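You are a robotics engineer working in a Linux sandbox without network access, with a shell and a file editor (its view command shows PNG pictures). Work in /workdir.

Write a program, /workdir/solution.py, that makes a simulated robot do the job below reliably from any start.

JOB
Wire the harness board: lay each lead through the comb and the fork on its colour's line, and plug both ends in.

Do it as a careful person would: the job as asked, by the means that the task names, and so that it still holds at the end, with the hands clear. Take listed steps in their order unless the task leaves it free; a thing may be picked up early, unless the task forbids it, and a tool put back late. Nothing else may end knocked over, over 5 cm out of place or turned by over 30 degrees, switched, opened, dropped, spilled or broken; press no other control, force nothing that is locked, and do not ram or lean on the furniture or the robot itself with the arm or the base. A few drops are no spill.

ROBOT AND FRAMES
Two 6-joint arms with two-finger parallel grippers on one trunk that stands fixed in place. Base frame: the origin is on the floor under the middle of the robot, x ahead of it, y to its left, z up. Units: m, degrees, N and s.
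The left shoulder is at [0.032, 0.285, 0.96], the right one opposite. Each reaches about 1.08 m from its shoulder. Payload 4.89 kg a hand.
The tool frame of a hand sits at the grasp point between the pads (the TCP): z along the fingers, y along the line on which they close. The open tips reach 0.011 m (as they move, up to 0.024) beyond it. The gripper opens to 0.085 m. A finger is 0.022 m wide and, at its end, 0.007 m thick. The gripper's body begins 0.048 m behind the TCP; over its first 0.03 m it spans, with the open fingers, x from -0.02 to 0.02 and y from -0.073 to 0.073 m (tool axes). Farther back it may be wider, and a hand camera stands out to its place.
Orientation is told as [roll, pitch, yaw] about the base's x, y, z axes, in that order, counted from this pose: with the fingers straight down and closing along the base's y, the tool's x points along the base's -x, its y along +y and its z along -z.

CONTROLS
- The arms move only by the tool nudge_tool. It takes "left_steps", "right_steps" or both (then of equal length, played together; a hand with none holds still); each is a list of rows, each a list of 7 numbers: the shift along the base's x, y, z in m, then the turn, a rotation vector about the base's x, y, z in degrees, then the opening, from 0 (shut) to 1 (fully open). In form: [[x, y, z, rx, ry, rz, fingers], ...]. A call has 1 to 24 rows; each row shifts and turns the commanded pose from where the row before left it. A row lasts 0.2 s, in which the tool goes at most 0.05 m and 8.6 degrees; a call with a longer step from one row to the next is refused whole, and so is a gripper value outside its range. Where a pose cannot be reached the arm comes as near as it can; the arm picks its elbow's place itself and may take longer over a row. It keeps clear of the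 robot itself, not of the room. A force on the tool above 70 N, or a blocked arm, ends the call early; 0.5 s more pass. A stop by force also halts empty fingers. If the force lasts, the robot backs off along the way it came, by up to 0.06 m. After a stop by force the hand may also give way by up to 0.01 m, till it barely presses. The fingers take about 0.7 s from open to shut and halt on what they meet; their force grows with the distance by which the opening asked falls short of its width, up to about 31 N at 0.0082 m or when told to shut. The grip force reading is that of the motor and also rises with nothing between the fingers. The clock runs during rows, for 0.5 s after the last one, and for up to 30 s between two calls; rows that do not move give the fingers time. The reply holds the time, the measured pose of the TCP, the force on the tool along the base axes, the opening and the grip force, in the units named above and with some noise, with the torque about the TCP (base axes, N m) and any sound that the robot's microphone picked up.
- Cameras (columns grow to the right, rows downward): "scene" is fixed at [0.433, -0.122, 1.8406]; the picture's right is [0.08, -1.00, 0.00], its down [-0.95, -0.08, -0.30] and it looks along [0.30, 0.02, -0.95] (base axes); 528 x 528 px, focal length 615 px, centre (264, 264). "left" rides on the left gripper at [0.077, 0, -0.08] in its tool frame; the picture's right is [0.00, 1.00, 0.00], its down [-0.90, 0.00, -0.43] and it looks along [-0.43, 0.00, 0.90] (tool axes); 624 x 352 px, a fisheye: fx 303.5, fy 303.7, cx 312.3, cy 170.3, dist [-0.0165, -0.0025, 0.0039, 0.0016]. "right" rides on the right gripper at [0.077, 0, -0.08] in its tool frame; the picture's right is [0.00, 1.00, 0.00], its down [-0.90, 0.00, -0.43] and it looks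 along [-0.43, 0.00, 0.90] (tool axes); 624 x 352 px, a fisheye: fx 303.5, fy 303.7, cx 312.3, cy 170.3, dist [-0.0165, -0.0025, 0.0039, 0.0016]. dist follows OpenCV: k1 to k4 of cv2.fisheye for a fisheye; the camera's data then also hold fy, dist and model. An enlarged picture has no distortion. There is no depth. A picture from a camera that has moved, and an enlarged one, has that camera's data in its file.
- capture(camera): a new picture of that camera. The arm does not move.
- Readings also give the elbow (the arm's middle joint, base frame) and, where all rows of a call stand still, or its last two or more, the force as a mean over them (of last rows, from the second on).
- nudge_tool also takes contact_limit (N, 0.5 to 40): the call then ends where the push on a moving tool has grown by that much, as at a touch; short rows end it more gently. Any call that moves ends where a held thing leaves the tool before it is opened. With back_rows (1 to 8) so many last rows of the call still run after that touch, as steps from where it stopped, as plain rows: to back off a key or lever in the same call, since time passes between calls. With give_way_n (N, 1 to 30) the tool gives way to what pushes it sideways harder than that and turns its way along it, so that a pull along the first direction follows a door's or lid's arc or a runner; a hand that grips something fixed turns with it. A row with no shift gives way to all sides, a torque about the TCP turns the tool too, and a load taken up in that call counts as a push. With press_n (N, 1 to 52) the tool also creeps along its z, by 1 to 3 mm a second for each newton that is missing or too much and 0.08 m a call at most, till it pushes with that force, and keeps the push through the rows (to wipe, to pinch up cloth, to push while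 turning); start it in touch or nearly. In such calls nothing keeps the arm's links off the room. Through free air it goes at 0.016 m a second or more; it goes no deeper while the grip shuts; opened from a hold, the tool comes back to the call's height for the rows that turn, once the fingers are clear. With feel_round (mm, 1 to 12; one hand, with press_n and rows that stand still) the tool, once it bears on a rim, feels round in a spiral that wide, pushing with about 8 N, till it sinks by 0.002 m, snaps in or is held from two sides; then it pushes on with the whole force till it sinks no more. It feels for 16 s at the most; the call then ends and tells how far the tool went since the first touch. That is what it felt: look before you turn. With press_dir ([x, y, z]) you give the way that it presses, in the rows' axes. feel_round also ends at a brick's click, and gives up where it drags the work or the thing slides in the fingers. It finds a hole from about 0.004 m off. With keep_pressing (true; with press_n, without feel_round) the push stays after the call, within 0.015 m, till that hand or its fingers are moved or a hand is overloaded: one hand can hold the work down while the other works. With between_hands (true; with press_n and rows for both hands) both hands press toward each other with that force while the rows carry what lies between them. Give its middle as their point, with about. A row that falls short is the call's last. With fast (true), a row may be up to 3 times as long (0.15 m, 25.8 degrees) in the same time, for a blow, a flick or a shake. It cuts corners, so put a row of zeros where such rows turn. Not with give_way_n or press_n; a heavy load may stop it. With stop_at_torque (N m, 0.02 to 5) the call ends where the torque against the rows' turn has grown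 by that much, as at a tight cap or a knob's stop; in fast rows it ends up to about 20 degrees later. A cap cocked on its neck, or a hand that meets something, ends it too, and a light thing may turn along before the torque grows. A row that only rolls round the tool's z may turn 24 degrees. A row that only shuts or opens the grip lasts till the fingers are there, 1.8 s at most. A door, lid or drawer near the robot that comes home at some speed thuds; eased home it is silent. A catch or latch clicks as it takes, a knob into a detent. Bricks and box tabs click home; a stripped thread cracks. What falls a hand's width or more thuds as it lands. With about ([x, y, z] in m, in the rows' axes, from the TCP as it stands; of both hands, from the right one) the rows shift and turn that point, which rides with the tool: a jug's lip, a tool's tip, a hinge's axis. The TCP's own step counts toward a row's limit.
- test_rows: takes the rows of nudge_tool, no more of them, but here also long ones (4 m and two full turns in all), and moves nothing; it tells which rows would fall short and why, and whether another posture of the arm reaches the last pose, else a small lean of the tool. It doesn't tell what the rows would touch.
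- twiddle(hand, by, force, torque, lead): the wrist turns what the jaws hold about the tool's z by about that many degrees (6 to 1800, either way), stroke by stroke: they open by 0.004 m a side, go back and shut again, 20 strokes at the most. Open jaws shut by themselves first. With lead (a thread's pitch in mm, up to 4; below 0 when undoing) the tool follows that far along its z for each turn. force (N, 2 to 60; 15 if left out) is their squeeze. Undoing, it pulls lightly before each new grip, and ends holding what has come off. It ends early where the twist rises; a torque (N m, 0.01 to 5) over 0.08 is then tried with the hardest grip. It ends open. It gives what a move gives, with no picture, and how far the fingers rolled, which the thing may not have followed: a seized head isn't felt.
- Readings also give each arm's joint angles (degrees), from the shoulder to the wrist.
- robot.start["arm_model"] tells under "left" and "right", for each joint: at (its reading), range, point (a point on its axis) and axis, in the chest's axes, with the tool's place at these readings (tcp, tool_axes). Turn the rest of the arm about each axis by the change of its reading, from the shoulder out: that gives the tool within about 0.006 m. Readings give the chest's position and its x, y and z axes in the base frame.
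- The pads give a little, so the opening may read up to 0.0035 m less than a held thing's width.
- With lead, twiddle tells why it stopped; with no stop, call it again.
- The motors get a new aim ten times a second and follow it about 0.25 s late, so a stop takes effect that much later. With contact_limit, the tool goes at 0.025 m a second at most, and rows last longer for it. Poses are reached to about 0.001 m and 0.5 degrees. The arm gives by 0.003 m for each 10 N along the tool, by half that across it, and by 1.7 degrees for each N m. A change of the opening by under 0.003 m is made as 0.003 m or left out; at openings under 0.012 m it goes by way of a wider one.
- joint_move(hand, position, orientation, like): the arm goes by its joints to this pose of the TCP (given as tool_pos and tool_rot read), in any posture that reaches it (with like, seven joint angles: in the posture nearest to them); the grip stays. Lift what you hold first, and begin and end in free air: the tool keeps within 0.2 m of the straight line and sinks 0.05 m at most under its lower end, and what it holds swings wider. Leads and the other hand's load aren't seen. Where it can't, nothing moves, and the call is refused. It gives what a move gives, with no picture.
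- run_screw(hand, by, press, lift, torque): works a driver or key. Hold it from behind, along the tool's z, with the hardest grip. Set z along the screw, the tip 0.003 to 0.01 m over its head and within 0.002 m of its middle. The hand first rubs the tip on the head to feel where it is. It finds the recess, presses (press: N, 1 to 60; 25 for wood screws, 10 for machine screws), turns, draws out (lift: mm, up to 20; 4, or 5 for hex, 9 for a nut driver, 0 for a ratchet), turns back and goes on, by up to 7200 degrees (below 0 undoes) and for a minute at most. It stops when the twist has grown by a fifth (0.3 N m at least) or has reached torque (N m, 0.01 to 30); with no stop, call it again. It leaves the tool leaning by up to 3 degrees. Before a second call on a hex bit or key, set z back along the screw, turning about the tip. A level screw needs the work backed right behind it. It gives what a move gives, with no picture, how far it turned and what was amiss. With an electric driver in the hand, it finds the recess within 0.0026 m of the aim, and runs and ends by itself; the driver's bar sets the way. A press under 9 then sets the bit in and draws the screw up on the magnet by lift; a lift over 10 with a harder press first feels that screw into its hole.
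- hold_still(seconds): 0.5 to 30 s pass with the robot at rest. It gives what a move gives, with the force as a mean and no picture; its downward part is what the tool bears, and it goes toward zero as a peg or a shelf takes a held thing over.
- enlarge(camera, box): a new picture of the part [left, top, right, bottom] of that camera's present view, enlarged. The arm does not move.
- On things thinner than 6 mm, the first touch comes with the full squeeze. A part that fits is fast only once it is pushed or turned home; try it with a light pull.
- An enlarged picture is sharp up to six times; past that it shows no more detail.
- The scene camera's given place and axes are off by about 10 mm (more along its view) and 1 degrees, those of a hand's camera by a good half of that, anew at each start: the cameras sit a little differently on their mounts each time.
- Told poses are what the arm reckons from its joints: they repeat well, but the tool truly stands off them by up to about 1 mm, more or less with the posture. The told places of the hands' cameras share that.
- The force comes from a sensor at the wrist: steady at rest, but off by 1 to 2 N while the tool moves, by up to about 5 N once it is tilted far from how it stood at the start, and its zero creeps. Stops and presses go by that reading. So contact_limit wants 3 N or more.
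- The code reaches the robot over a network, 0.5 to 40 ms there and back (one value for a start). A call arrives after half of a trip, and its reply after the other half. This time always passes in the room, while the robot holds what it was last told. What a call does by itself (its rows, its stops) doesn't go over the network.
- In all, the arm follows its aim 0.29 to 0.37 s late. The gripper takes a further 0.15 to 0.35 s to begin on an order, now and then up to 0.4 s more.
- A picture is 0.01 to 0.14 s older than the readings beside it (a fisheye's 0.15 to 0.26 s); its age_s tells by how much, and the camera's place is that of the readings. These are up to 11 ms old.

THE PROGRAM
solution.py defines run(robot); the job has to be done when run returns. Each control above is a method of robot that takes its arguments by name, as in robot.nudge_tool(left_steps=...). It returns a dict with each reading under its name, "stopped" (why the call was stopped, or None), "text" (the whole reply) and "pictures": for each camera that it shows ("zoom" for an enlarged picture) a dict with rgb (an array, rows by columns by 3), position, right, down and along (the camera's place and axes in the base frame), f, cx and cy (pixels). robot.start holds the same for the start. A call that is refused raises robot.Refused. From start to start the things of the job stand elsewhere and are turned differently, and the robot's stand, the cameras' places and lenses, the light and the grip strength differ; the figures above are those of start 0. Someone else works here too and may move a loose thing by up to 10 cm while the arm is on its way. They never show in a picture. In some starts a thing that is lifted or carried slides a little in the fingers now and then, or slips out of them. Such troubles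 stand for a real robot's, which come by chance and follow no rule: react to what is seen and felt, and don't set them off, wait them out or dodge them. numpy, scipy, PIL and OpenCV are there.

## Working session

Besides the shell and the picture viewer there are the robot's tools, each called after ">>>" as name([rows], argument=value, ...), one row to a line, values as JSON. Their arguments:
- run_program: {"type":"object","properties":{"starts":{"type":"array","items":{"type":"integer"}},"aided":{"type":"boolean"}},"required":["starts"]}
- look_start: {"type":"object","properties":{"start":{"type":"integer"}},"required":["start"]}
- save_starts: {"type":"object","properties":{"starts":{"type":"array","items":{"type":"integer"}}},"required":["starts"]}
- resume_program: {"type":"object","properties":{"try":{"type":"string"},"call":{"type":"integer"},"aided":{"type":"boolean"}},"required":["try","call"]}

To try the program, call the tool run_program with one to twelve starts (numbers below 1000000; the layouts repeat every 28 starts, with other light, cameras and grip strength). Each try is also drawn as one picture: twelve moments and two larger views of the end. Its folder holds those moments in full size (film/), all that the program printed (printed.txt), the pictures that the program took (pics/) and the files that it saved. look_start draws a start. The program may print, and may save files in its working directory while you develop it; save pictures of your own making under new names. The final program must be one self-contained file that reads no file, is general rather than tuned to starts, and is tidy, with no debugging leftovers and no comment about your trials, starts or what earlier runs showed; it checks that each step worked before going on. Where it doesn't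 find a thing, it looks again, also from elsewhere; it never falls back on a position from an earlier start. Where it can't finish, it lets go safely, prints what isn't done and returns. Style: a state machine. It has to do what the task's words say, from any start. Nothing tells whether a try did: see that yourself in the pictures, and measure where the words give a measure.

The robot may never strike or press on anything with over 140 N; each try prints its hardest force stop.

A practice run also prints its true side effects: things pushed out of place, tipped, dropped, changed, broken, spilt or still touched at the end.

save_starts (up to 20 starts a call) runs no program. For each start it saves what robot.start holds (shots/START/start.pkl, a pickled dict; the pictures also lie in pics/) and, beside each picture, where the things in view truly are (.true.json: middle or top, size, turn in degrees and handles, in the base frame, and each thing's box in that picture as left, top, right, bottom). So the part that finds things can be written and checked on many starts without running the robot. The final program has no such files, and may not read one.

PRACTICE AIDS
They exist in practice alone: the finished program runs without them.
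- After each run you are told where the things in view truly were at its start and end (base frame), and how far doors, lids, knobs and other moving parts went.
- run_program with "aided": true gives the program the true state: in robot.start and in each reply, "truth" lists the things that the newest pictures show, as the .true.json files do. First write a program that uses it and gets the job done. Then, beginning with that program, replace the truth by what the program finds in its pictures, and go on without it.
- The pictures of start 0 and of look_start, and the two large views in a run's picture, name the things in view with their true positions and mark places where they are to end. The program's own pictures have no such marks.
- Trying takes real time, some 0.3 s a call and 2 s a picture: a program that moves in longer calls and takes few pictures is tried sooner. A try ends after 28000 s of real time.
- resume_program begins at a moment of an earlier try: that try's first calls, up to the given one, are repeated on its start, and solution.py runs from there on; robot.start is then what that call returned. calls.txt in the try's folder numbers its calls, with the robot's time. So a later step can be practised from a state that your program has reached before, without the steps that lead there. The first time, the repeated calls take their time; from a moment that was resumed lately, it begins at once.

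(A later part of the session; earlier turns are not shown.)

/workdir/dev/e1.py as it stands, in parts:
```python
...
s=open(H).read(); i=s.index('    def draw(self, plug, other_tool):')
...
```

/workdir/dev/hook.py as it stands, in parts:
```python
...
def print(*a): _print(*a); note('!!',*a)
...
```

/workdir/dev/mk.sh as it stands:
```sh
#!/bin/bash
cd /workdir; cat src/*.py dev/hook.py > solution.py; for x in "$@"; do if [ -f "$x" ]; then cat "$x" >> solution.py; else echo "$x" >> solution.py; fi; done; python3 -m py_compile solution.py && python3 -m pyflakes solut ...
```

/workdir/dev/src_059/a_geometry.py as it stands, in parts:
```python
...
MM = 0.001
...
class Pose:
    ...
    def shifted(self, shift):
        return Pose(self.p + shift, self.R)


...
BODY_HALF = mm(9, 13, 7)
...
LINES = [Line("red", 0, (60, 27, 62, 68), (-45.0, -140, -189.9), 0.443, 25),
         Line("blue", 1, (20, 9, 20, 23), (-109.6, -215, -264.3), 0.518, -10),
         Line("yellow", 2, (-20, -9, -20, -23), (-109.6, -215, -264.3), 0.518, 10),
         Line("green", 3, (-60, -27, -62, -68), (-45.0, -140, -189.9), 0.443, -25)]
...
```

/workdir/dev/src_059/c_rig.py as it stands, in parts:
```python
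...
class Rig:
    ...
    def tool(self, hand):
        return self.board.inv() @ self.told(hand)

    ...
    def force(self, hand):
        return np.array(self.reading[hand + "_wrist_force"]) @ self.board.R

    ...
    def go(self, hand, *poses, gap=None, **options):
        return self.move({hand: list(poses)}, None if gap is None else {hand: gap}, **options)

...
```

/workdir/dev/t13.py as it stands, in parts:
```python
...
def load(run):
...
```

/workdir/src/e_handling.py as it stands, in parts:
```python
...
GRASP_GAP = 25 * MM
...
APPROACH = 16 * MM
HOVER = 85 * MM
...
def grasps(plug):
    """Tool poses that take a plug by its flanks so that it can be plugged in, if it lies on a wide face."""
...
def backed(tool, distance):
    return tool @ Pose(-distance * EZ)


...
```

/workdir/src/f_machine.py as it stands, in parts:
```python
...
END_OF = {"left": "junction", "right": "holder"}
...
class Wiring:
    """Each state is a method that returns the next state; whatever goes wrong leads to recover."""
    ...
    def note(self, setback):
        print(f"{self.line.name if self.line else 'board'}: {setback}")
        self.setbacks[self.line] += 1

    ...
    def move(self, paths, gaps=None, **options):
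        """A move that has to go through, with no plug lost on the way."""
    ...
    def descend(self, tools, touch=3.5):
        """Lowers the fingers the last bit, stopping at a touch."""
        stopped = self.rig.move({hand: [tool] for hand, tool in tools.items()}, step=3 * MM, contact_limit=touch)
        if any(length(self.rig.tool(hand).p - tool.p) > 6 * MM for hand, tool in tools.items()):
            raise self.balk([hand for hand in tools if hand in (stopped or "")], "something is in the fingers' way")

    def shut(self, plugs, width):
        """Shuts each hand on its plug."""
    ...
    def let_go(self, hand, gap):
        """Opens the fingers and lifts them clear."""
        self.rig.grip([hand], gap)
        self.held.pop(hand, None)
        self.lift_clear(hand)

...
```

```bash
cd /workdir; cat src/f_machine.py
```

```text
# --------------------------------------------------------------------------
# The state machine
# --------------------------------------------------------------------------

PARKED, PARKED_GAP = Pose((0.38, 0.50, 1.05), attitude(60)), 40 * MM
SEARCHES = [(PARKED, "scene"), (Pose((0.25, 0.62, 1.05), attitude(60)), "scene"),
            (Pose((0.55, 0.20, 1.20), attitude(0)), "left"), (Pose((0.55, 0.20, 1.20), attitude(0)), "right")]
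TILES = [mm(x, y, 0) for x in (200, -100) for y in (400, 0, -400)]
TILE_WIDTH = 0.42
END_OF = {"left": "junction", "right": "holder"}
SOCKETS = {"left": mm(0, 215, 10), "right": mm(0, -225, 10)}
STANDOFF = 24 * MM
PUSH_FORCE, PULL_FORCE, TAUT_FORCE = 28.0, 2.5, 5.0
PULLS = mm(3, 4.5, 6, 7.5)
CATENARY = 0.55
LAY_HEIGHTS = [mm(60, -4), mm(48, -12)]
WATCH_Y, WATCH_Z = 150 * MM, 260 * MM
FLAT_CURL, RAISED_CURL, CURL_HEIGHTS = (10, 0, 0, 0), (30, 40, 40, 30), mm(59, 51, 44, 41)
IN_SLOT = SLOT_PITCH / 2 - MM
PULLING_HOOKS, HOLDING_HOOKS, SIDEWARD_HOOKS, BACKWARD_HOOKS = (40,), (40, 30), (30, 20, 12), (12, 20, 30)
DRAW_FORCE, CORD_GIVE, EASY_STRETCH = 36.0, 1.2 * MM, 55 * MM
CARRY_Z = 130 * MM
FRONT_X, LANDING, DANGLE = -128 * MM, mm(-45, 410, 0), 15 * MM
HANDY_HOLDS = 24
MAX_SETBACKS = 18
MAX_RELOCATIONS = 4
MAX_CHART_PULLS, MAX_CHART_MOVES = 15, 25
MAX_BALKS = 2
MAX_STEPS = 500


def plug_at(boot, way, pitch=0.0):
    """The plug with its boot's end at this place and its nose along a level way, raised by pitch."""
    return Pose(boot, turn((bearing(way) - 90) * EZ) @ turn(pitch * EX)) @ Pose(-BOOT_END)


class Wiring:
    """Each state is a method that returns the next state; whatever goes wrong leads to recover."""

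    def __init__(self, robot):
        self.rig = Rig(robot)
        self.overview = None
        self.bench = None
        self.line = None
        self.seated = {line: set() for line in LINES}
        self.lifted = set()
        self.wired = set()
        self.setbacks = collections.Counter()
        self.loose = {}
        self.held = {}
        self.awkward = set()
        self.relocations = collections.Counter()
        self.balks = []
        self.failed_lays = collections.Counter()
        self.caught = set()
        self.easy_draws = collections.Counter()
        self.chart_home = None
        self.chart_moves = 0
        self.pushed_corners = []
        self.disturbed = False

    def run(self):
        state = self.find_board
        for _ in range(MAX_STEPS):
            try:
                state = state()
            except Exception as trouble:
                self.note(trouble)
                state = self.recover
            if state is None:
                break
        else:
            self.free(HANDS)
            self.park()
        missing = [line.name for line in LINES if line not in self.wired]
        print("Not wired: " + ", ".join(missing) if missing else "All four leads are wired.")
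        if self.chart_off_home(50 * MM, 30):
            print("The wiring chart is not back in its place.")

    def note(self, setback):
        print(f"{self.line.name if self.line else 'board'}: {setback}")
        self.setbacks[self.line] += 1

    def balk(self, hands, why, count=1):
        """Notes vain attempts at these hands' plugs where they lie, and gives the Trouble to raise."""
        self.balks += count * [(self.line, self.loose[hand].p) for hand in hands if hand in self.loose]
        return Trouble(why)

    def defiant(self, plug):
        """Whether this loose plug has defied the fingers where it lies."""
        return sum(line is self.line and length(place - plug.p) < 25 * MM for line, place in self.balks) >= MAX_BALKS

    # Moves and looks that several states share

    def move(self, paths, gaps=None, **options):
        """A move that has to go through, with no plug lost on the way."""
        stopped = self.rig.move(paths, gaps, **options)
        if any(self.rig.gap(hand) < 10 * MM for hand in self.held):
            raise Trouble("a plug has slipped out of the fingers")
        if self.rig.heard("pop"):
            raise Trouble("a plug has been pulled out")
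        if stopped:
            raise Trouble(stopped)

    def park(self, left=PARKED):
        """Takes the left hand to a pose in the base frame and the right one to its mirror image, if they are empty."""
        right = Pose(left.p * (1, -1, 1), attitude(-yaw_and_lean(left.R)[0]))
        paths = {hand: [self.rig.board.inv() @ pose] for hand, pose in zip(HANDS, (left, right)) if hand not in self.held}
        for _ in range(3):
            if not self.rig.move(paths, {hand: PARKED_GAP for hand in paths}, settle=1):
                break

    def overlook(self):
        """Overlapping views of the bench from the scene camera."""
        size = np.array(self.overview.rgb.shape[1::-1])
        half = size.min() / 5
        bench = self.overview.pixels(np.array([(x, y, 0.0) for x, y in itertools.product(*np.linspace(*BENCH_AREA, 20).T)]))
        middles = map(np.array, itertools.product(*np.linspace(half, size - half, 3).T))
        return [self.rig.zoom("scene", middle, half) for middle in middles
                if np.abs(bench - middle).max(axis=1).min() < 0.7 * half]

    def scout(self):
        """Views of the whole bench from the hands' cameras."""
        views = []
        for tile in TILES:
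            hand = "left" if tile[1] >= 0 else "right"
            self.move({hand: [self.rig.within_reach(hand, looking_at(tile, TILE_WIDTH, attitude(0)), tile)]}, settle=2)
            views.append(self.rig.enlarge(hand, tile, TILE_WIDTH))
        self.park()
        return views

    def plug_of(self, hand):
        """Where the plug that is this hand's business is now."""
        if hand in self.held:
            return self.rig.tool(hand) @ self.held[hand]
        return self.loose.get(hand) or self.line.seat(END_OF[hand])

    def room(self, hand, with_chart=True):
        others = [plug for other, plug in self.loose.items() if other != hand]
        return Room(self.rig, hand, self.bench.relief(self.line, others, with_chart))

    def spots(self, hand, room, near, change=0.0):
        return room.spots(near, self.plug_of(OTHER[hand]), self.line.cord_length, bool(self.seated[self.line]), change)

    def holding(self, hand, plug):
        """The tool pose that puts the held plug there, leaned if the arm needs it."""
        return self.rig.within_reach(hand, plug @ self.held[hand].inv(), plug(BOOT_END))

    def trailing(self, corners, height):
        """The right hand's pose from which the cord hangs in a flat catenary.

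        The cord runs from a plug's boot over the corners, and passes the last one at this height.
        """
        legs = np.diff(level(np.array(corners)), axis=0)
        distance, way = np.linalg.norm(legs, axis=1).sum(), unit(legs[-1])
        first = (height - corners[0][2]) / distance - distance / CATENARY / 2
        last = math.asinh(self.line.cord_length / CATENARY + math.sinh(first))
        boot = (level(corners[-1]) + (CATENARY * (last - first) - distance) * way
                + (corners[0][2] + CATENARY * (math.cosh(last) - math.cosh(first))) * EZ)
        return self.holding("right", plug_at(boot, way, min(25.0, math.degrees(math.atan(math.sinh(last))))))

    def descend(self, tools, touch=3.5):
        """Lowers the fingers the last bit, stopping at a touch."""
        stopped = self.rig.move({hand: [tool] for hand, tool in tools.items()}, step=3 * MM, contact_limit=touch)
        if any(length(self.rig.tool(hand).p - tool.p) > 6 * MM for hand, tool in tools.items()):
            raise self.balk([hand for hand in tools if hand in (stopped or "")], "something is in the fingers' way")

    def shut(self, plugs, width):
        """Shuts each hand on its plug."""
        self.rig.grip(plugs, 0.0)
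        gripped = [hand for hand in plugs if abs(self.rig.gap(hand) - width) < 2.5 * MM]
        for hand in gripped:
            self.held[hand] = squared(self.rig.tool(hand).inv() @ plugs[hand])
            self.loose.pop(hand, None)
        if len(gripped) < len(plugs):
            raise self.balk(set(plugs) - set(gripped), "the fingers have missed a plug")

    def let_go(self, hand, gap):
        """Opens the fingers and lifts them clear."""
        self.rig.grip([hand], gap)
        self.held.pop(hand, None)
        self.lift_clear(hand)

    def lift_clear(self, hand):
        clear = backed(self.rig.tool(hand), 25 * MM)
        self.rig.go(hand, clear, self.rig.within_reach(hand, clear.shifted(max(0.0, HOVER - clear.p[2]) * EZ)))

    def put_down(self, hand, room, way):
        """Sets the plug down and opens as wide as there is room, since its cord may turn it."""
        self.move({hand: way[:-1]}, step=25 * MM, **({"contact_limit": TAUT_FORCE} if self.seated[self.line] else {}))
        self.rig.go(hand, way[-1].shifted(-1.5 * MM * EZ), step=3 * MM, contact_limit=3.5)
        plug, width = self.plug_of(hand), round(self.rig.gap(hand), 3)
        self.let_go(hand, next((gap for gap in width + mm(24, 18, 12) if room.allows(way[-1], gap)), width + 8 * MM))
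        self.loose[hand] = flat_plug(plug.p, bearing(plug.R[:, 1]))

    def set_aside(self, hand):
        """Puts the held plug down: near at hand if its lead is plugged in, else in front of the board."""
        room, tool, plug = self.room(hand), self.rig.tool(hand), self.plug_of(hand)
        near = plug if self.seated[self.line] else Pose((FRONT_X, plug.p[1], 0.0), plug.R)
        ways = (room.way_to(spot, tool, plug, self.rig.gap(hand)) for spot in self.spots(hand, room, near))
        way = next(filter(None, ways), None)
        if way is None:
            raise Trouble("there is no room")
        self.put_down(hand, room, way)

    def free(self, hands):
        """Puts down what these hands hold, at worst right below them, and lifts them clear."""
        if len(self.held) == 2:
            tools = {hand: self.rig.tool(hand) for hand in HANDS}
            self.rig.move({hand: [Pose((x, tool.p[1], max(tool.p[2], CARRY_Z)), tool.R) for x in (tool.p[0], FRONT_X)]
                           for hand, tool in tools.items()}, contact_limit=10)
        for hand in hands:
            try:
                if hand in self.held:
                    self.set_aside(hand)
                elif self.rig.tool(hand).p[2] < HOVER:
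                    self.rig.go(hand, backed(self.rig.tool(hand), 12 * MM))
                    self.let_go(hand, max(self.rig.gap(hand), GRASP_GAP))
            except Trouble as trouble:
                print(f"while freeing the {hand} hand: {trouble}")
            if hand in self.held:
                height = self.plug_of(hand).p[2] - TABLE_Z
                self.rig.go(hand, self.rig.tool(hand).shifted(-height * EZ), contact_limit=3.5)
                self.let_go(hand, self.rig.gap(hand) + 8 * MM)

    def reach_down(self, hand, tool, gap):
        self.move({hand: [backed(tool, APPROACH).shifted(40 * MM * EZ), backed(tool, APPROACH)]}, {hand: gap})
        self.descend({hand: backed(tool, -2 * MM)})

    def pick(self, hand, room, spots):
        """Takes a loose plug so that it can be put on one of the spots, and gives the way there."""
        plug, spots = self.loose[hand], list(spots)
        holds = room.holds(plug)
        plans = ((tool, width, room.way_to(spot, tool, plug, width))
                 for tier in (holds[:HANDY_HOLDS], holds[HANDY_HOLDS:]) for spot in spots for tool, width in tier)
        tool, width, way = next((plan for plan in plans if plan[2]), (None, None, None))
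        if way is None:
            raise self.balk([hand], "a plug lies where it cannot be taken", MAX_BALKS)
        self.reach_down(hand, tool, width + 6 * MM)
        self.shut({hand: plug}, width)
        return way

    def nip(self, hand, room, spots):
        """Moves a loose plug to the first of the spots to which there is a way."""
        self.relocations[self.line, hand] += 1
        if self.relocations[self.line, hand] % MAX_RELOCATIONS == 0:
            raise self.balk([hand], "a plug does not stay where it is put", MAX_BALKS)
        self.put_down(hand, room, self.pick(hand, room, spots))

    def front_spots(self, hand):
        """Where this hand may leave its plug for the other hand when it lays the lead out."""
        side, room = SIDE[hand], self.room(OTHER[hand])
        landing = flat_plug(LANDING * (1, side, 1), 90 * side)
        for heading in (-90, -60, -30, 0, 30):
            near = flat_plug((FRONT_X, landing.p[1] - side * self.line.cord_length, TABLE_Z), heading * side)
            yield from itertools.islice(room.spots(near, landing, self.line.cord_length, False, 0.0), 6)

    def straddle(self, hand, tool, side):
        """Brings the open fingers astride the chart's edge."""
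        (far, ready, there), here = way_astride(tool, side), self.rig.tool(hand)
        clear = Pose((min(here.p[0], far.p[0]), here.p[1], max(here.p[2], far.p[2])), here.R)
        self.move({hand: [self.rig.within_reach(hand, clear), far]}, {hand: FULL_GAP}, settle=1)
        if self.rig.go(hand, ready, contact_limit=8):
            self.rig.go(hand, far)
            raise Trouble("something is in the way to the chart")
        self.descend({hand: there}, 8)

    def withdraw(self, hand, side):
        """Takes the fingers off the chart's edge."""
        loose = backed(ajar(self.rig.tool(hand), side), 12 * MM)
        clear = backed(loose, 60 * MM)
        self.move({hand: [loose, clear, clear.shifted(40 * MM * EZ)]}, contact_limit=10)

    def chart_way(self, hand, goal, hooks):
        """Tool poses that slide the chart's edge on this hand's side toward a goal, as far as there is reach."""
        room, chart = self.room(hand, with_chart=False), self.bench.chart
        step = (chart.inv() @ goal).six()
        ways = (room.chart_holds([chart @ Pose.of(share * step) for share in np.linspace(0, far, 5)], hand, hooks)
                for far in (1.0, 0.75, 0.5, 0.3))
        return next(filter(None, ways), None)

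    def chart_off_home(self, shift=25 * MM, angle=12):
        """Whether the chart has been moved by the robot and stands this far off its place."""
        if not self.chart_moves or self.bench.chart is None:
            return False
        off = self.chart_home.inv() @ self.bench.chart
        return length(off(CHART_MIDDLE) - CHART_MIDDLE) > shift or length(turn_vector(off.R)) > angle

    def chart_push(self):
        """A hand and its way to push the chart back toward its place, or None; a push that was in vain is not repeated."""
        pushes = []
        for hand in HANDS:
            corner = (self.chart_home.inv() @ self.bench.chart)(SIDE[hand] * CHART_HALF * EY)
            if all(length(corner - earlier) > 15 * MM for earlier in self.pushed_corners):
                pushes += [(-corner[0], hand, corner, BACKWARD_HOOKS),
                           (SIDE[hand] * corner[1] - CHART_HALF, hand, corner, SIDEWARD_HOOKS)]
        for offset, hand, corner, hooks in sorted(pushes, key=lambda push: -push[0]):
< truncated lines 300-529 >
....line] % len(choices)]
        hand = "left" if self.rig.board(plug.p)[1] > 0 else "right"
        self.loose = dict(zip((hand, OTHER[hand]), [plug] + [other for other in plugs if other is not plug]))
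        if handy:
            return functools.partial(self.look, [hand], functools.partial(self.fetch, hand))
        if len(plugs) < 2:
            raise Trouble("a plug is not to be seen")
        return functools.partial(self.tug, hand)

    def look(self, hands=None, then=None):
        """Hovers over the lead's loose plugs and measures them closely."""
        hands = hands or list(self.loose)
        rooms = {hand: self.room(hand) for hand in hands}
        unseen = list(hands)
        for swing in (0, 40, -40):
            self.move({hand: [rooms[hand].lookout(self.loose[hand], swing)] for hand in unseen},
                      {hand: GRASP_GAP for hand in unseen}, settle=2)
            for hand in list(unseen):
                guess = self.loose[hand]
                view = self.rig.enlarge(hand, guess.p, 0.09)
                end = END_OF[hand]
                if length(guess.p - self.line.seat(end).p) < 35 * MM and nose_gap(view, self.line, end) is not None:
                    self.seated[self.line].add(end)
                    return functools.partial(self.unplug, hand, self.plug_junction) if hand == "left" else self.choose
                plug = locate_plug(view, self.line.channel, guess)
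                if plug is not None and length(plug.p - guess.p) < 15 * MM:
                    unseen.remove(hand)
                elif self.disturbed:
                    return self.survey
                self.loose[hand] = plug or guess
            if not unseen:
                self.awkward = {hand for hand in hands if rooms[hand].grasp(self.loose[hand]) is None}
                return then or (self.relocate if self.awkward else self.grasp)
        raise self.balk(unseen, "a plug is not where it was")

    def unsnag(self):
        """Takes the next step toward freeing a cord that is caught in the slit along the chart's foot.

        It is drawn out at the slit's nearer end while the other hand holds the chart there.  Where that
        hand cannot reach, the plug is first brought forward and the chart's corner swung after it.
        """
        hand, chart = self.bench.snag(self.line, True), self.bench.chart
        plug, room, far_room = self.loose[hand], self.room(hand), self.room(OTHER[hand], with_chart=False)
        stops = far_room.chart_holds([chart], hand, HOLDING_HOOKS)
        draw = stops and room.draw(plug, stops[0])
        if draw:
            return functools.partial(self.draw_out, hand, stops[0], *draw)
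        if stops or plug.p[0] > BOARD_HALF[0] + 100 * MM:
            places = [(x, np.clip(plug.p[1], -0.38, 0.38), TABLE_Z + BODY_HALF[2]) for x in BOARD_HALF[0] + mm(32, 45, 58)]
            spots = [flat_plug(place, 90 * SIDE[hand]) for place in places if length(place - plug.p) > 12 * MM]
            self.chart_moves += 1
            self.nip(hand, room, spots)
            return self.survey
        goals = (swung(chart, hand).shifted(-SIDE[hand] * inward * EY) for inward in mm(*range(10, 160, 10)))
        goal = next((goal for goal in goals if far_room.chart_holds([goal], hand, HOLDING_HOOKS, 20 * MM)), None)
        way = goal and self.chart_way(hand, goal, PULLING_HOOKS)
        if way is None or self.chart_moves >= MAX_CHART_PULLS:
            raise Trouble("the chart does not come within reach")
        return functools.partial(self.slide_chart, hand, way)

    def draw_out(self, hand, stop, tool, way):
        """Pulls the plug away along the chart's foot until its cord has come easily for a good stretch."""
        self.reach_down(hand, backed(tool, MM), COLLAR_GAP)
        self.rig.grip([hand], 0.0)
        if not MM < self.rig.gap(hand) < 2 * BODY_HALF[2]:
            raise self.balk([hand], "the fingers have missed a plug")
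        self.chart_moves, self.pushed_corners = self.chart_moves + 1, []
        self.move({hand: way[:1]})
        self.straddle(OTHER[hand], stop, hand)
        idle, easy = self.rig.force(hand), 0.0
        for strokes in range(1, len(way)):
            stopped = self.rig.go(hand, way[strokes], step=3 * MM, settle=2, loaded=True)
            pull = length(self.rig.force(hand) - idle)
            easy = easy + DRAW_STROKE if pull < 3.5 and self.rig.gap(hand) > MM else 0.0
            if stopped or pull > DRAW_FORCE or easy > EASY_STRETCH:
                break
        eased = way[max(0, strokes - round(pull * CORD_GIVE / DRAW_STROKE))]
        down = Pose((BOARD_HALF[0] + 32 * MM, eased.p[1], TABLE_Z + FINGERTIP + 4 * MM), eased.R)
        self.rig.go(hand, eased, step=5 * MM)
        self.withdraw(OTHER[hand], hand)
        self.rig.go(hand, Pose(level(down.p) + eased.p * EZ, down.R), down, step=5 * MM, contact_limit=TAUT_FORCE)
        self.let_go(hand, CORD_GAP)
        if easy < EASY_STRETCH:
            raise Trouble("the cord has not come out of the chart's foot")
        self.caught.remove(self.line)
        self.easy_draws[self.line] += 1
        return self.survey

    def slide_chart(self, hand, way):
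        """Slides the chart along the table by its edge on this hand's side."""
        self.chart_moves += 1
        self.straddle(hand, way[0], hand)
        self.rig.go(hand, *way, step=5 * MM, contact_limit=10)
        self.withdraw(hand, hand)
        return self.survey

    def relocate(self):
        """Moves a plug that cannot be grasped as it lies to a spot where it can."""
        hand = max(self.awkward, key=lambda hand: self.loose[hand].p[0])
        room, change = self.room(hand), self.relocations[self.line, hand] % MAX_RELOCATIONS * 20 * MM
        self.nip(hand, room, self.spots(hand, room, self.loose[hand], change))
        self.disturbed = True
        return self.look

    def tug(self, hand):
        """Brings a plug that the fingers cannot get at out into the open by its cord."""
        self.balks.clear()
        plug, cord = self.loose[hand], self.bench.cords[self.line]
        if length(cord[0] - plug.p) > length(cord[-1] - plug.p):
            cord = cord[::-1]
        room = Room(self.rig, hand, self.bench.relief(self.line, list(self.loose.values())))
        spots = list(self.spots(hand, room, plug))
        plans = ((tool, room.way_by_cord(spot, tool, plug)) for tool in room.cord_holds(cord) for spot in spots)
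        tool, way = next((plan for plan in plans if plan[1]), (None, None))
        if way is None:
            raise Trouble("a cord lies where it cannot be taken")
        self.reach_down(hand, backed(tool, 2 * MM), CORD_GAP)
        self.rig.grip([hand], 0.0)
        self.rig.go(hand, *way, step=5 * MM, contact_limit=TAUT_FORCE)
        self.let_go(hand, CORD_GAP)
        return self.survey

    def fetch(self, hand):
        """Picks the lead up by this hand's plug alone."""
        self.pick(hand, self.room(hand), self.front_spots(hand))
        return self.lay_out

    def lay_out(self):
        """Hoists the lead by the one plug in hand and lays it out afresh.

        The other plug is let down beyond the board's end; the held one goes in front of the board, for the other hand.
        """
        (hand, held), = self.held.items()
        side, cord_length = SIDE[hand], self.line.cord_length
        self.lifted.add(self.line)
        self.loose, self.balks = {}, []
        room, landing = self.room(hand), LANDING * (1, side, 1)
        ways = (room.way_to(spot, spot.shifted(HOVER * EZ) @ held.inv(), spot.shifted(HOVER * EZ), self.rig.gap(hand))
                for spot in self.front_spots(hand))
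        way = next(filter(None, ways), None)
        if way is None:
            raise Trouble("there is no room to lay the lead out")

        def hanging(y, height):
            """The tool pose from which the other plug's nose hangs at this height."""
            bend = np.array([landing[0], y, height + cord_length + DANGLE])
            return self.rig.within_reach(hand, way[-1].shifted(bend - (way[-1] @ held)(2 * BOOT_END)), bend, 100)

        self.park()
        self.move({hand: [backed(self.rig.tool(hand), APPROACH).shifted(40 * MM * EZ)]}, contact_limit=TAUT_FORCE)
        top, here = hanging(0.0, HOVER), self.rig.tool(hand)
        self.move({hand: [Pose(here.p + 0.2 * (top.p - here.p), top.R)]}, step=10 * MM)
        self.move({hand: [top]}, contact_limit=TAUT_FORCE)
        self.move({hand: [hanging(landing[1], HOVER)]}, step=15 * MM, settle=8)
        self.move({hand: [hanging(landing[1], TABLE_Z), hanging(landing[1] - side * 0.1, TABLE_Z - 0.07), way[2]]},
                  step=12 * MM)
        self.put_down(hand, room, way[2:])
        return self.survey

    def grasp(self):
        tools = {hand: self.room(hand).grasp(plug) for hand, plug in self.loose.items()}
        self.move({hand: [backed(tool, 55 * MM), backed(tool, APPROACH)] for hand, tool in tools.items()}, settle=1)
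        self.descend(tools)
        self.shut(dict(self.loose), 2 * BODY_HALF[0])
        self.lifted.add(self.line)
        self.move({hand: [self.rig.tool(hand).shifted(45 * MM * EZ)] for hand in tools}, contact_limit=10, settle=1)
        return self.carry if "left" in tools else self.lay_comb

    def carry(self):
        """Lifts the lead clear by both plugs and brings it before the junction, hanging over its comb slot."""
        line = self.line
        for hand in HANDS:
            self.look_at_hold(hand)
        left, right = (self.plug_of(hand)(BOOT_END) for hand in HANDS)
        ready = line.seat("junction").shifted(-STANDOFF * EY)
        along, way = unit(level(right - left)), unit(level(line.comb - ready(BOOT_END)))
        apart, span = length(right - left), line.cord_length - 12 * MM
        sag = math.sqrt(3 / 8 * apart * max(0.0, line.cord_length - apart))
        height = max(CARRY_Z, PIN_HEIGHT + 25 * MM + sag)
        middle = np.array([((left[0] + right[0]) / 2 + ready.p[0]) / 2, (left[1] + right[1]) / 2, height])
        self.move({hand: [self.holding(hand, self.plug_of(hand).shifted((height - boot[2]) * EZ)),
                          self.holding(hand, plug_at(middle - SIDE[hand] * along * span / 2, -SIDE[hand] * along))]
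                   for hand, boot in zip(HANDS, (left, right))}, contact_limit=10)
        above = ready.shifted(0.11 * EZ)
        self.move({"left": [self.holding("left", plug) for plug in (above, ready)],
                   "right": [self.holding("right", plug_at(above(BOOT_END) + span * unit(way + 0.25 * EZ), way, 20)),
                             self.trailing([ready(BOOT_END), line.comb - STANDOFF * EY], PIN_HEIGHT + 28 * MM)]}, step=30 * MM, settle=2)
        return self.plug_junction

    def plug_junction(self):
        self.plug_in("left")
        return self.lay_comb if self.held else self.survey

    def lay_comb(self):
        self.look_at_hold("right")
        tool = self.rig.tool("right")
        if tool.p[2] < 0.1:
            self.move({"right": [tool.shifted(25 * MM * EZ + 5 * MM * EY)]}, contact_limit=10)
        if not self.lay([self.line.seat("junction")(BOOT_END), self.line.comb]):
            return self.lay_again("the cord does not drop into the comb")
        return self.lay_fork

    def lay_fork(self):
        if not self.lay([self.line.seat("junction")(BOOT_END), self.line.comb, self.line.fork]):
            return self.lay_again("the cord does not drop into the fork")
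        return self.lay_slack

    def lay_slack(self):
        """Brings the plug before its holder, turned aside on the way so that the spare cord curls up behind it.

        The left fingers keep the cord from sliding back through the fork and arching out of a slot.
        """
        line, pitches = self.line, self.keep_down()
        free = line.cord_length - length(line.comb - line.seat("junction")(BOOT_END)) - length(line.fork - line.comb)
        way, side = unit(line.fork - line.comb), np.sign(line.bow)
        askew = turn(-45 * side * EZ) @ -EY
        ready = line.seat("holder").shifted(STANDOFF * EY)
        boots = [line.fork + (free - 24 * MM) * way, line.fork + 0.8 * free * turn(line.bow * EZ) @ -EY,
                 level(ready(BOOT_END)) + mm(15 * side, -8, 0), level(ready(BOOT_END))]
        plugs = map(plug_at, boots + np.outer(CURL_HEIGHTS, EZ), (way, askew, askew, -EY), pitches)
        self.move({"right": [self.holding("right", plug) for plug in plugs] + [ready @ self.held["right"].inv()]},
                  step=20 * MM, settle=2)
        return self.plug_holder

    def plug_holder(self):
        self.plug_in("right")
        self.lift_clear("left")
        if self.strays([self.line]):
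            return functools.partial(self.unplug, "right", self.lay_again("the cord has come out of a slot"))
        self.wired.add(self.line)
        return self.survey

    def unplug(self, hand, then):
        """Pulls a plug out of its socket."""
        seat = self.line.seat(END_OF[hand])
        tool, inward = grasps(seat)[0], seat.R[:, 1]
        self.move({hand: [backed(tool, HOVER), backed(tool, APPROACH)]}, {hand: GRASP_GAP + 6 * MM}, settle=1)
        self.descend({hand: tool})
        self.shut({hand: seat}, 2 * BODY_HALF[0])
        self.rig.go(hand, tool.shifted(-STANDOFF * inward), step=2 * MM, contact_limit=40)
        if (tool.p - self.rig.tool(hand).p) @ inward < STANDOFF / 2:
            self.let_go(hand, 27 * MM)
            raise Trouble(f"the plug does not come out of the {END_OF[hand]}")
        self.seated[self.line].discard(END_OF[hand])
        return then

    def inspect(self):
        """Checks that every plug is home and every cord still lies in its slots; a doubtful one is looked at once more."""
        for self.line, end in self.half_plugged():
            self.note(f"the plug is not home in the {end}")
            self.seated[self.line].remove(end)
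            self.wired.discard(self.line)
        doubtful = self.strays(self.wired) if self.wired else set()
        for self.line in [line for line in LINES if line in doubtful and self.strays([line])]:
            self.note("the cord has come out of a slot")
            self.failed_lays[self.line] += 1
            self.wired.remove(self.line)
        self.park()
        return self.survey if self.line else None

    def recover(self):
        """Frees the hands; a lead that has been left hanging by one plug is laid out afresh instead."""
        emptied = [hand for hand in self.held if self.rig.gap(hand) < 1.5 * MM]
        for hand in emptied:
            self.loose[hand] = self.plug_of(hand)
            del self.held[hand]
        self.free([hand for hand in HANDS if not emptied or hand not in self.held])
        if self.held:
            return self.lay_out
        if self.setbacks[None] >= MAX_SETBACKS:
            self.park()
            return None
        return self.survey if self.bench else self.find_board


def run(robot):
    Wiring(robot).run()
```

```bash
cd /workdir; sed -n 296,532p src/f_machine.py
```

```text
            if all(length(corner - earlier) > 15 * MM for earlier in self.pushed_corners):
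                pushes += [(-corner[0], hand, corner, BACKWARD_HOOKS),
                           (SIDE[hand] * corner[1] - CHART_HALF, hand, corner, SIDEWARD_HOOKS)]
        for offset, hand, corner, hooks in sorted(pushes, key=lambda push: -push[0]):
            way = offset > 15 * MM and self.chart_way(hand, self.chart_home, hooks)
            if way:
                self.pushed_corners.append(corner)
                return hand, way
        return None

    def look_at_hold(self, hand):
        """Measures how the plug sits in the fingers; gives the view that showed it."""
        tool = self.rig.tool(hand)
        plug = tool @ self.held[hand]
        view = self.rig.enlarge(hand, plug(10 * MM * EY), 75 * MM)
        starts = [plug @ Pose(mm(0, ahead, -lower), turn(pitch * EX))
                  for pitch in (0, 20, -20) for ahead, lower in ((0, 0), (5, 0), (-5, 0), (0, 4))]
        plug, share = best_plug_fit(view, self.line.channel, starts, spread(mm(0.7, 4, 4), (10, 0.4, 0.4)), tool)
        if share < 0.55:
            raise Trouble("the plug does not sit properly in the fingers")
        self.held[hand] = tool.inv() @ plug
        if self.held[hand].p[2] > FINGERTIP + 4 * MM:
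            raise Trouble("the plug has slid to the fingertips")
        return view

    def plug_in(self, hand):
        """Pushes the plug in from the standoff till it snaps home and bears a light pull; another plug in hand goes along."""
        seat = self.line.seat(END_OF[hand])
        inward = seat.R[:, 1]
        followers = {other: self.rig.tool(other).shifted(STANDOFF * inward) for other in self.held if other != hand}

        def at(depth):
            return {name: [pose.shifted(depth * inward)] for name, pose in {hand: home, **followers}.items()}

        for _ in range(4):
            view = self.look_at_hold(hand)
            seen = view.camera.inv() @ self.rig.tool(hand)
            align_view(view, mm(2.4, 1.5, 0.8, 0.5), spread(1.5 * MM, 0.1))
            home = seat @ (view.camera @ seen @ self.held[hand]).inv() @ self.rig.tool(hand)
            if not clears_board(home(hand_points(2 * BODY_HALF[0]))):
                raise Trouble("the plug has slid too far in the fingers")
            if length(at(-STANDOFF)[hand][0].p - self.rig.tool(hand).p) < 5 * MM:
                self.move(at(-13 * MM), settle=2)
                idle = self.rig.force(hand) @ inward
                self.rig.move(at(14 * MM), step=2 * MM, loaded=True, contact_limit=PUSH_FORCE)
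                depth = (self.rig.tool(hand).p - home.p) @ inward
                for pull in PULLS if self.rig.heard("snap") else ():
                    self.move(at(depth - pull), settle=3, loaded=True)
                    if self.rig.force(hand) @ inward - idle > PULL_FORCE:
                        self.move(at(depth - 1.2 * MM))
                        self.seated[self.line].add(END_OF[hand])
                        return self.let_go(hand, 27 * MM)
            self.move(at(-STANDOFF), step=10 * MM, settle=2)
        raise Trouble(f"the plug does not go home in the {END_OF[hand]}")

    @staticmethod
    def watching(x, y=WATCH_Y):
        """The left hand's pose whose camera looks down the board from over this place."""
        R = attitude(90, -45 * EX)
        return Pose(np.array([x, y, WATCH_Z]) - R @ CAMERA_MOUNT.p, R)

    def lay(self, corners):
        """Sights the cord over the last corner, a slot, and lowers it in; tells whether it went in.

        The cord is stiff and wavy, so the hand's aim is corrected by what the other hand's camera sees.
        """
        *before, gate = corners
        ways = unit(np.diff(level(np.array(corners)), axis=0))
        camera = self.watching(*(gate - min(0.115, WATCH_Y - gate[1]) * ways[-1])[:2])
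        aim, wanted = gate.copy(), 6 * MM * (ways[-1] - ways[0])[0]
        over, within = LAY_HEIGHTS[self.failed_lays[self.line] % len(LAY_HEIGHTS)]

        def offset(*heights):
            self.move({"left": [camera] * len(heights),
                       "right": [self.trailing([*before, aim], height) for height in heights]}, step=25 * MM, settle=2)
            view = self.rig.enlarge("left", gate + heights[-1] * EZ, 0.11)
            return cord_offset(view, self.line.channel, gate, heights[-1])

        for _ in range(10):
            seen = offset(over)
            if seen is None:
                break
            aim -= np.clip(1.2 * (seen - wanted), -18 * MM, 18 * MM) * EX
            if abs(seen - wanted) < 4 * MM:
                seen = offset(over, within)
                if seen is None or abs(seen) < IN_SLOT:
                    return seen is not None
                self.move({"right": [self.trailing([*before, aim], over)]}, step=25 * MM)
                wanted -= math.copysign(5 * MM, seen)
                aim -= math.copysign(6 * MM, seen) * EX
        return False

    def lay_again(self, why):
        self.note(why)
        self.failed_lays[self.line] += 1
        if self.failed_lays[self.line] % 3 == 0:
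            return self.recover
        return self.lay_comb

    def keep_down(self):
        """Sets the left fingers on the cord: shut just before the fork, or astride the comb if that has failed twice.

        Gives the pitches of the right hand's plug that there is room for.
        """
        line = self.line
        if self.failed_lays[line] % 3 < 2:
            place, lean, gap, pitches = line.fork + 24 * MM * unit(line.comb - line.fork), 20, 0.0, FLAT_CURL
        else:
            place, lean, gap, pitches = line.comb + 2 * CORD_RADIUS * EZ, 0, 30 * MM, RAISED_CURL
        tool = backed(Pose(place + CORD_RADIUS * EZ, attitude(0, -lean * EX)), FINGERTIP)
        self.move({"left": [backed(tool, HOVER)]}, {"left": gap}, settle=2)
        self.rig.go("left", tool, step=5 * MM, contact_limit=4)
        return pitches

    def strays(self, lines):
        """Those of the lines whose cord is not seen to lie in both of its slots.

        It takes two views to tell; more are taken while a pin or another cord may be in the way.
        """
        tops = {line: PIN_HEIGHT / 2 + 2 * MM * min(self.failed_lays[line], 5) for line in lines}
        doubtful = [(line, gate) for line in lines for gate in (line.comb, line.fork)]
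        middle = np.mean([gate for _, gate in doubtful], axis=0)
        views = []
        for x in middle[0] + mm(45, -45, 0, 90, -90):
            self.move({"left": [self.watching(x)]}, settle=2)
            views.append(self.rig.enlarge("left", middle, 0.2))
            doubtful = [(line, gate) for line, gate in doubtful
                        if not any(lies_in(view, views[-1], line.channel, gate, tops[line]) for view in views[:-1])]
            if not doubtful:
                break
        return {line for line, _ in doubtful}

    def half_plugged(self):
        """(line, end) of the wired leads' plugs that two close views both show short of home."""
        doubtful = [(line, end) for line in self.wired for end in END_OF.values()]
        for lean in (0, -15):
            self.move({hand: [self.rig.within_reach(hand, looking_at(SOCKETS[hand], 0.24, attitude(
                90 * SIDE[hand], lean * SIDE[hand] * EX)), SOCKETS[hand])] for hand in HANDS},
                {hand: FULL_GAP for hand in HANDS}, settle=2)
            views = {END_OF[hand]: self.rig.enlarge(hand, SOCKETS[hand], 0.2) for hand in HANDS}
            doubtful = [(line, end) for line, end in doubtful if (nose_gap(views[end], line, end) or 0.0) > 2 * MM]
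            if not doubtful:
                break
        return doubtful

    # States

    def find_board(self):
        """Finds the board roughly, with whichever camera shows all of it."""
        self.line = None
        for place, camera in SEARCHES:
            self.park(place)
            picture = self.rig.robot.capture(camera=camera)["pictures"][camera]
            distance = (picture["position"][2] - np.mean(BENCH_HEIGHTS)) / -picture["along"][2]
            for board in board_guesses(picture, distance):
                view = View(picture, board.inv() @ told_camera(picture))
                if acquire(view, distance) > 130:
                    self.rig.board, self.overview = board, view if camera == "scene" else None
                    return self.calibrate
        raise Trouble("the board is not to be seen")

    def calibrate(self):
        """Looks at the board from several sides to learn its exact pose and the cameras' errors."""
        rig, shots = self.rig, []
        for yaw, lean, distance in ((90, (0, 0), 0.32), (90, (-28, 0), 0.27), (10, (0, -25), 0.25), (-50, (0, -5), 0.26)):
            self.move({hand: [rig.within_reach(hand, looking_at(SOCKETS[hand], distance, attitude(
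                yaw * SIDE[hand], (lean[0] * SIDE[hand], lean[1], 0))), SOCKETS[hand])] for hand in HANDS},
                {hand: FULL_GAP for hand in HANDS}, settle=2)
            for hand in HANDS:
                view = rig.enlarge(hand, SOCKETS[hand], 0.3)
                if acquire(view, distance) > 60:
                    mount = rig.told(hand) @ CAMERA_MOUNT
                    shots.append((hand, mount, view.camera @ told_camera(view.picture).inv() @ mount))
            if shots:
                rig.board, mount_errors, _ = solve_mounts(rig.board, shots)
                rig.mount_error.update(mount_errors)
        if any(sum(shot[0] == hand for shot in shots) < 2 for hand in HANDS):
            raise Trouble("the hands' cameras do not make out the board")
        if self.overview:
            rig.scene_error = rig.board @ self.overview.camera @ told_camera(self.overview.picture).inv()
        return self.survey

    def survey(self):
        """Maps the bench and chooses the next lead: one that is begun, else the topmost and nearest."""
        self.line, self.loose, self.disturbed = None, {}, False
        self.park()
        views = self.overlook() if self.overview else self.scout()
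        for line, ends in self.seated.items():
            ends -= {end for end in ends if not shows_seated(views, line, end)}
        self.wired = {line for line in self.wired if len(self.seated[line]) == 2}
        todo = [line for line in LINES if line not in self.wired and self.setbacks[line] < MAX_SETBACKS]
        bench = Bench(views, self.seated)
        if any(len(bench.plugs[line]) + len(self.seated[line]) < 2 for line in todo):
            bench = Bench(self.scout() + views, self.seated)
        self.bench, self.chart_home = bench, self.chart_home or bench.chart
        self.caught = {line for line in todo
                       if (line in self.caught or not self.chart_moves) and bench.snag(line, line in self.caught)}
        push = not self.caught and self.chart_moves < MAX_CHART_MOVES and self.chart_off_home() and self.chart_push()
        if push:
            return functools.partial(self.slide_chart, *push)
        self.caught |= {line for line in todo if self.easy_draws[line] == 1 and bench.snag(line, True)}
        if not todo:
            return self.inspect
        found = [line for line in todo if bench.plugs[line] or self.seated[line]]
        if not found:
            self.setbacks.update(todo)
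            raise Trouble("no loose lead is to be seen")
        self.line = min(found, key=lambda line: (
            line not in self.lifted,
            bench.burden(line) + 0.2 * self.setbacks[line] + (line in self.caught) * (-0.9 if self.chart_moves else 1.9),
            max((plug.p[0] for plug in bench.plugs[line]), default=0.0)))
        return self.choose

    def choose(self):
        """Decides how to get hold of the lead."""
        plugs, seated = self.bench.plugs[self.line], self.seated[self.line]
        if "holder" in seated:
            return functools.partial(self.unplug, "right", self.lay_comb if "junction" in seated else self.recover)
        self.loose = dict(zip(HANDS[-len(plugs):], plugs))
        handy = [plug for plug in plugs if not self.defiant(plug)]
        snag = self.line in self.caught and self.bench.snag(self.line, True)
        if snag in self.loose:
            return (functools.partial(self.tug, snag) if self.defiant(self.loose[snag])
                    else functools.partial(self.look, [snag], self.unsnag))
        if seated:
            return self.look if handy else functools.partial(self.unplug, "left", self.lay_out)
        if len(handy) == 2 and plugs[0].p[1] - plugs[1].p[1] > HANDS_APART:
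            over = [line for line in self.caught if self.bench.burden(self.line, [line]) >= 1]
            if not over:
                return self.look
            hand = OTHER[self.bench.snag(over[0], True)]
            return functools.partial(self.look, [hand], functools.partial(self.fetch, hand))
        choices = handy or plugs
        plug = choices[self.setbacks[self.line] % len(choices)]
        hand = "left" if self.rig.board(plug.p)[1] > 0 else "right"
        self.loose = dict(zip((hand, OTHER[hand]), [plug] + [other for other in plugs if other is not plug]))
        if handy:
```

```bash
cd /workdir; mkdir -p dev/src_060; cp src/*.py dev/src_060/; bash dev/mk.sh "ABORT=14" "TMAX=1100"; tail -3 solution.py; cat dev/x18.py
```

```text
        cv2.imwrite('snap_%03d_%s_%s.png'%(rig.robot.n,tag,c),pic['rgb'][...,::-1])
ABORT=14
TMAX=1100
import random as _rnd
_W=[]; _slips=[0]; P_SLIP=0.05; N_SLIP=3
_wi=Wiring.__init__
def _init(s,robot):
    _wi(s,robot); _W.append(s); _rnd.seed(int(robot.start['pictures']['scene']['rgb'].astype(int).sum())+SEED)
Wiring.__init__=_init
_mv4=Rig.move; _busy=[False]; _snag=[False]
def _m4(s,paths,gaps=None,**k):
    w=_W[0]; _snag[0]|=bool(w.caught)
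    hands=[h for h in w.held if h in paths and s.tool(h).p[2]>0.03]
    if _busy[0] or _snag[0] or not hands or _slips[0]>=N_SLIP or k.get('loaded') or gaps or _rnd.random()>P_SLIP: return _mv4(s,paths,gaps,**k)
    _slips[0]+=1; h=_rnd.choice(hands); _busy[0]=True
    share=_rnd.random(); i=_rnd.randrange(len(paths[h]))
    part={n:p[:i]+[between(p[i-1] if i else s.tool(n),p[i],share)] for n,p in paths.items()}
    r=_mv4(s,part,None,**k)
    note('!! INJECT slip',h,s.tool(h).p*1e3)
    s.grip([h],0.03); s.grip([h],0.0); _busy[0]=False
    return 'the held thing left the tool'
Rig.move=_m4
```

```bash
cd /workdir; python3 -c "
import pickle,glob
f=sorted(glob.glob('runs/059_start227/log/s[0-9]*.pkl'))[0]; print(pickle.load(open(f,'rb'))[3])"; grep -n "def nose_gap" -A28 src/b_vision.py; grep -n "def shows_seated" -A16 src/*.py
```

```text
/workdir/runs/059_start227/log/start.pkl
468:def nose_gap(view, line, end):
469-    """How far short of home a close view shows the plug whose nose is in this socket, or None."""
470-    seat = line.seat(end)
471-    starts = [seat @ Pose(-out * EY) for out in mm(0, 4, 8)]
472-    plug, share = best_plug_fit(view, line.channel, starts, spread(mm(2, 3, 0.5), (2, 2, 6)))
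473-    nose = NOSE_CORNERS.mean(axis=0)
474-    aside, ahead, over = (seat.inv() @ plug)(nose) - nose
475-    return -ahead if share > 0.5 and math.hypot(aside, over) < 4 * MM and ahead > -10 * MM else None
476-
477-
478-def cord_offset(view, channel, gate, height):
479-    """How far along x from the gate's middle the cord seems to pass at this height, or None.
480-
481-    The printed line has the cord's colour but is too thin to hold the disc.
482-    """
483-    plan = Plan([view], gate - mm(60, 10, 0), gate + mm(60, 10, 0), height, 0.2 * MM)
484-    radius = 1.5 * MM * (1 - height / view.camera.p[2])
485-    cord = morph(morph(plan.masks[channel], cv2.MORPH_CLOSE, 3), cv2.MORPH_OPEN, radius / plan.cell)
486-    labels, count = ndimage.label(cord[:, cord.shape[1] // 2])
487-    offsets = [plan.points[labels == label, 0, 0].mean() - gate[0] for label in range(1, count + 1)]
488-    return min(offsets, key=abs, default=None)
489-
490-
491-def lies_in(a, b, channel, gate, top):
492-    """Whether two views from places side by side show the cord between the gate's pins, below the top."""
493-    height, baseline = CORD_RADIUS, a.camera.p[0] - b.camera.p[0]
494-    for _ in range(2):
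495-        offsets = [cord_offset(view, channel, gate, height) for view in (a, b)]
496-        if None in offsets or abs(baseline) < 70 * MM:
src/b_vision.py:455:def shows_seated(views, line, end):
src/b_vision.py-456-    """Whether the views show this socket's plug, with its dark boot where it is when pushed home."""
src/b_vision.py-457-    seat = line.seat(end)
src/b_vision.py-458-    body = seat(np.array(list(itertools.product(mm(-4, 0, 4), mm(-9, -6, -3), BODY_HALF[2:]))))
src/b_vision.py-459-    boot = seat(np.array([mm(0, y, 3.5) for y in (-18, -19, -20)]))
src/b_vision.py-460-    view = min(views, key=lambda view: np.abs(view.pixels(seat.p) / view.rgb.shape[1::-1] - 0.5).max())
src/b_vision.py-461-    if not view.shows(view.pixels(boot)).all():
src/b_vision.py-462-        return True
src/b_vision.py-463-    on_body, on_boot = (sample(view.channels[line.channel], view.pixels(points)[None]).mean() for points in (body, boot))
src/b_vision.py-464-    coloured = sample(view.masks[line.channel].astype(np.float32), view.pixels(body)[None]).mean()
src/b_vision.py-465-    return coloured > 0.5 and on_boot < 0.4 * on_body
src/b_vision.py-466-
src/b_vision.py-467-
src/b_vision.py-468-def nose_gap(view, line, end):
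src/b_vision.py-469-    """How far short of home a close view shows the plug whose nose is in this socket, or None."""
src/b_vision.py-470-    seat = line.seat(end)
src/b_vision.py-471-    starts = [seat @ Pose(-out * EY) for out in mm(0, 4, 8)]
```

```bash
cd /workdir; cat > dev/x30.py <<'EOF'

_S=int(_os.getcwd().split('start')[-1].split('_')[0])
_insp=Wiring.inspect; _done=[False]
def _inspect(s):
    case={304:('left',LINES[0],4),306:('right',LINES[2],4),307:('left',LINES[1],6),308:('right',LINES[1],6)}.get(_S)
    if case and not _done[0]:
        _done[0]=True; hand,s.line,mmv=case
        note('!! INJECT half pull',case)
        seat=s.line.seat(END_OF[hand]); tool,inward=grasps(seat)[0],seat.R[:,1]
        s.move({hand:[backed(tool,HOVER),backed(tool,APPROACH)]},{hand:GRASP_GAP+6*MM},settle=1)
        s.descend({hand:tool}); s.shut({hand:seat},2*BODY_HALF[0])
        for k in range(3,14):
            s.rig.go(hand,tool.shifted(-k*MM*inward),step=2*MM,loaded=True,settle=2)
            if k>=mmv and s.rig.force(hand)@inward<4: break
        note('   pulled',k)
        s.let_go(hand,27*MM); s.line=None
        return s.survey
    return _insp(s)
Wiring.inspect=_inspect
EOF
bash dev/mk.sh dev/x30.py "ABORT=14" "TMAX=1100"
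```

```text
(no output)
```

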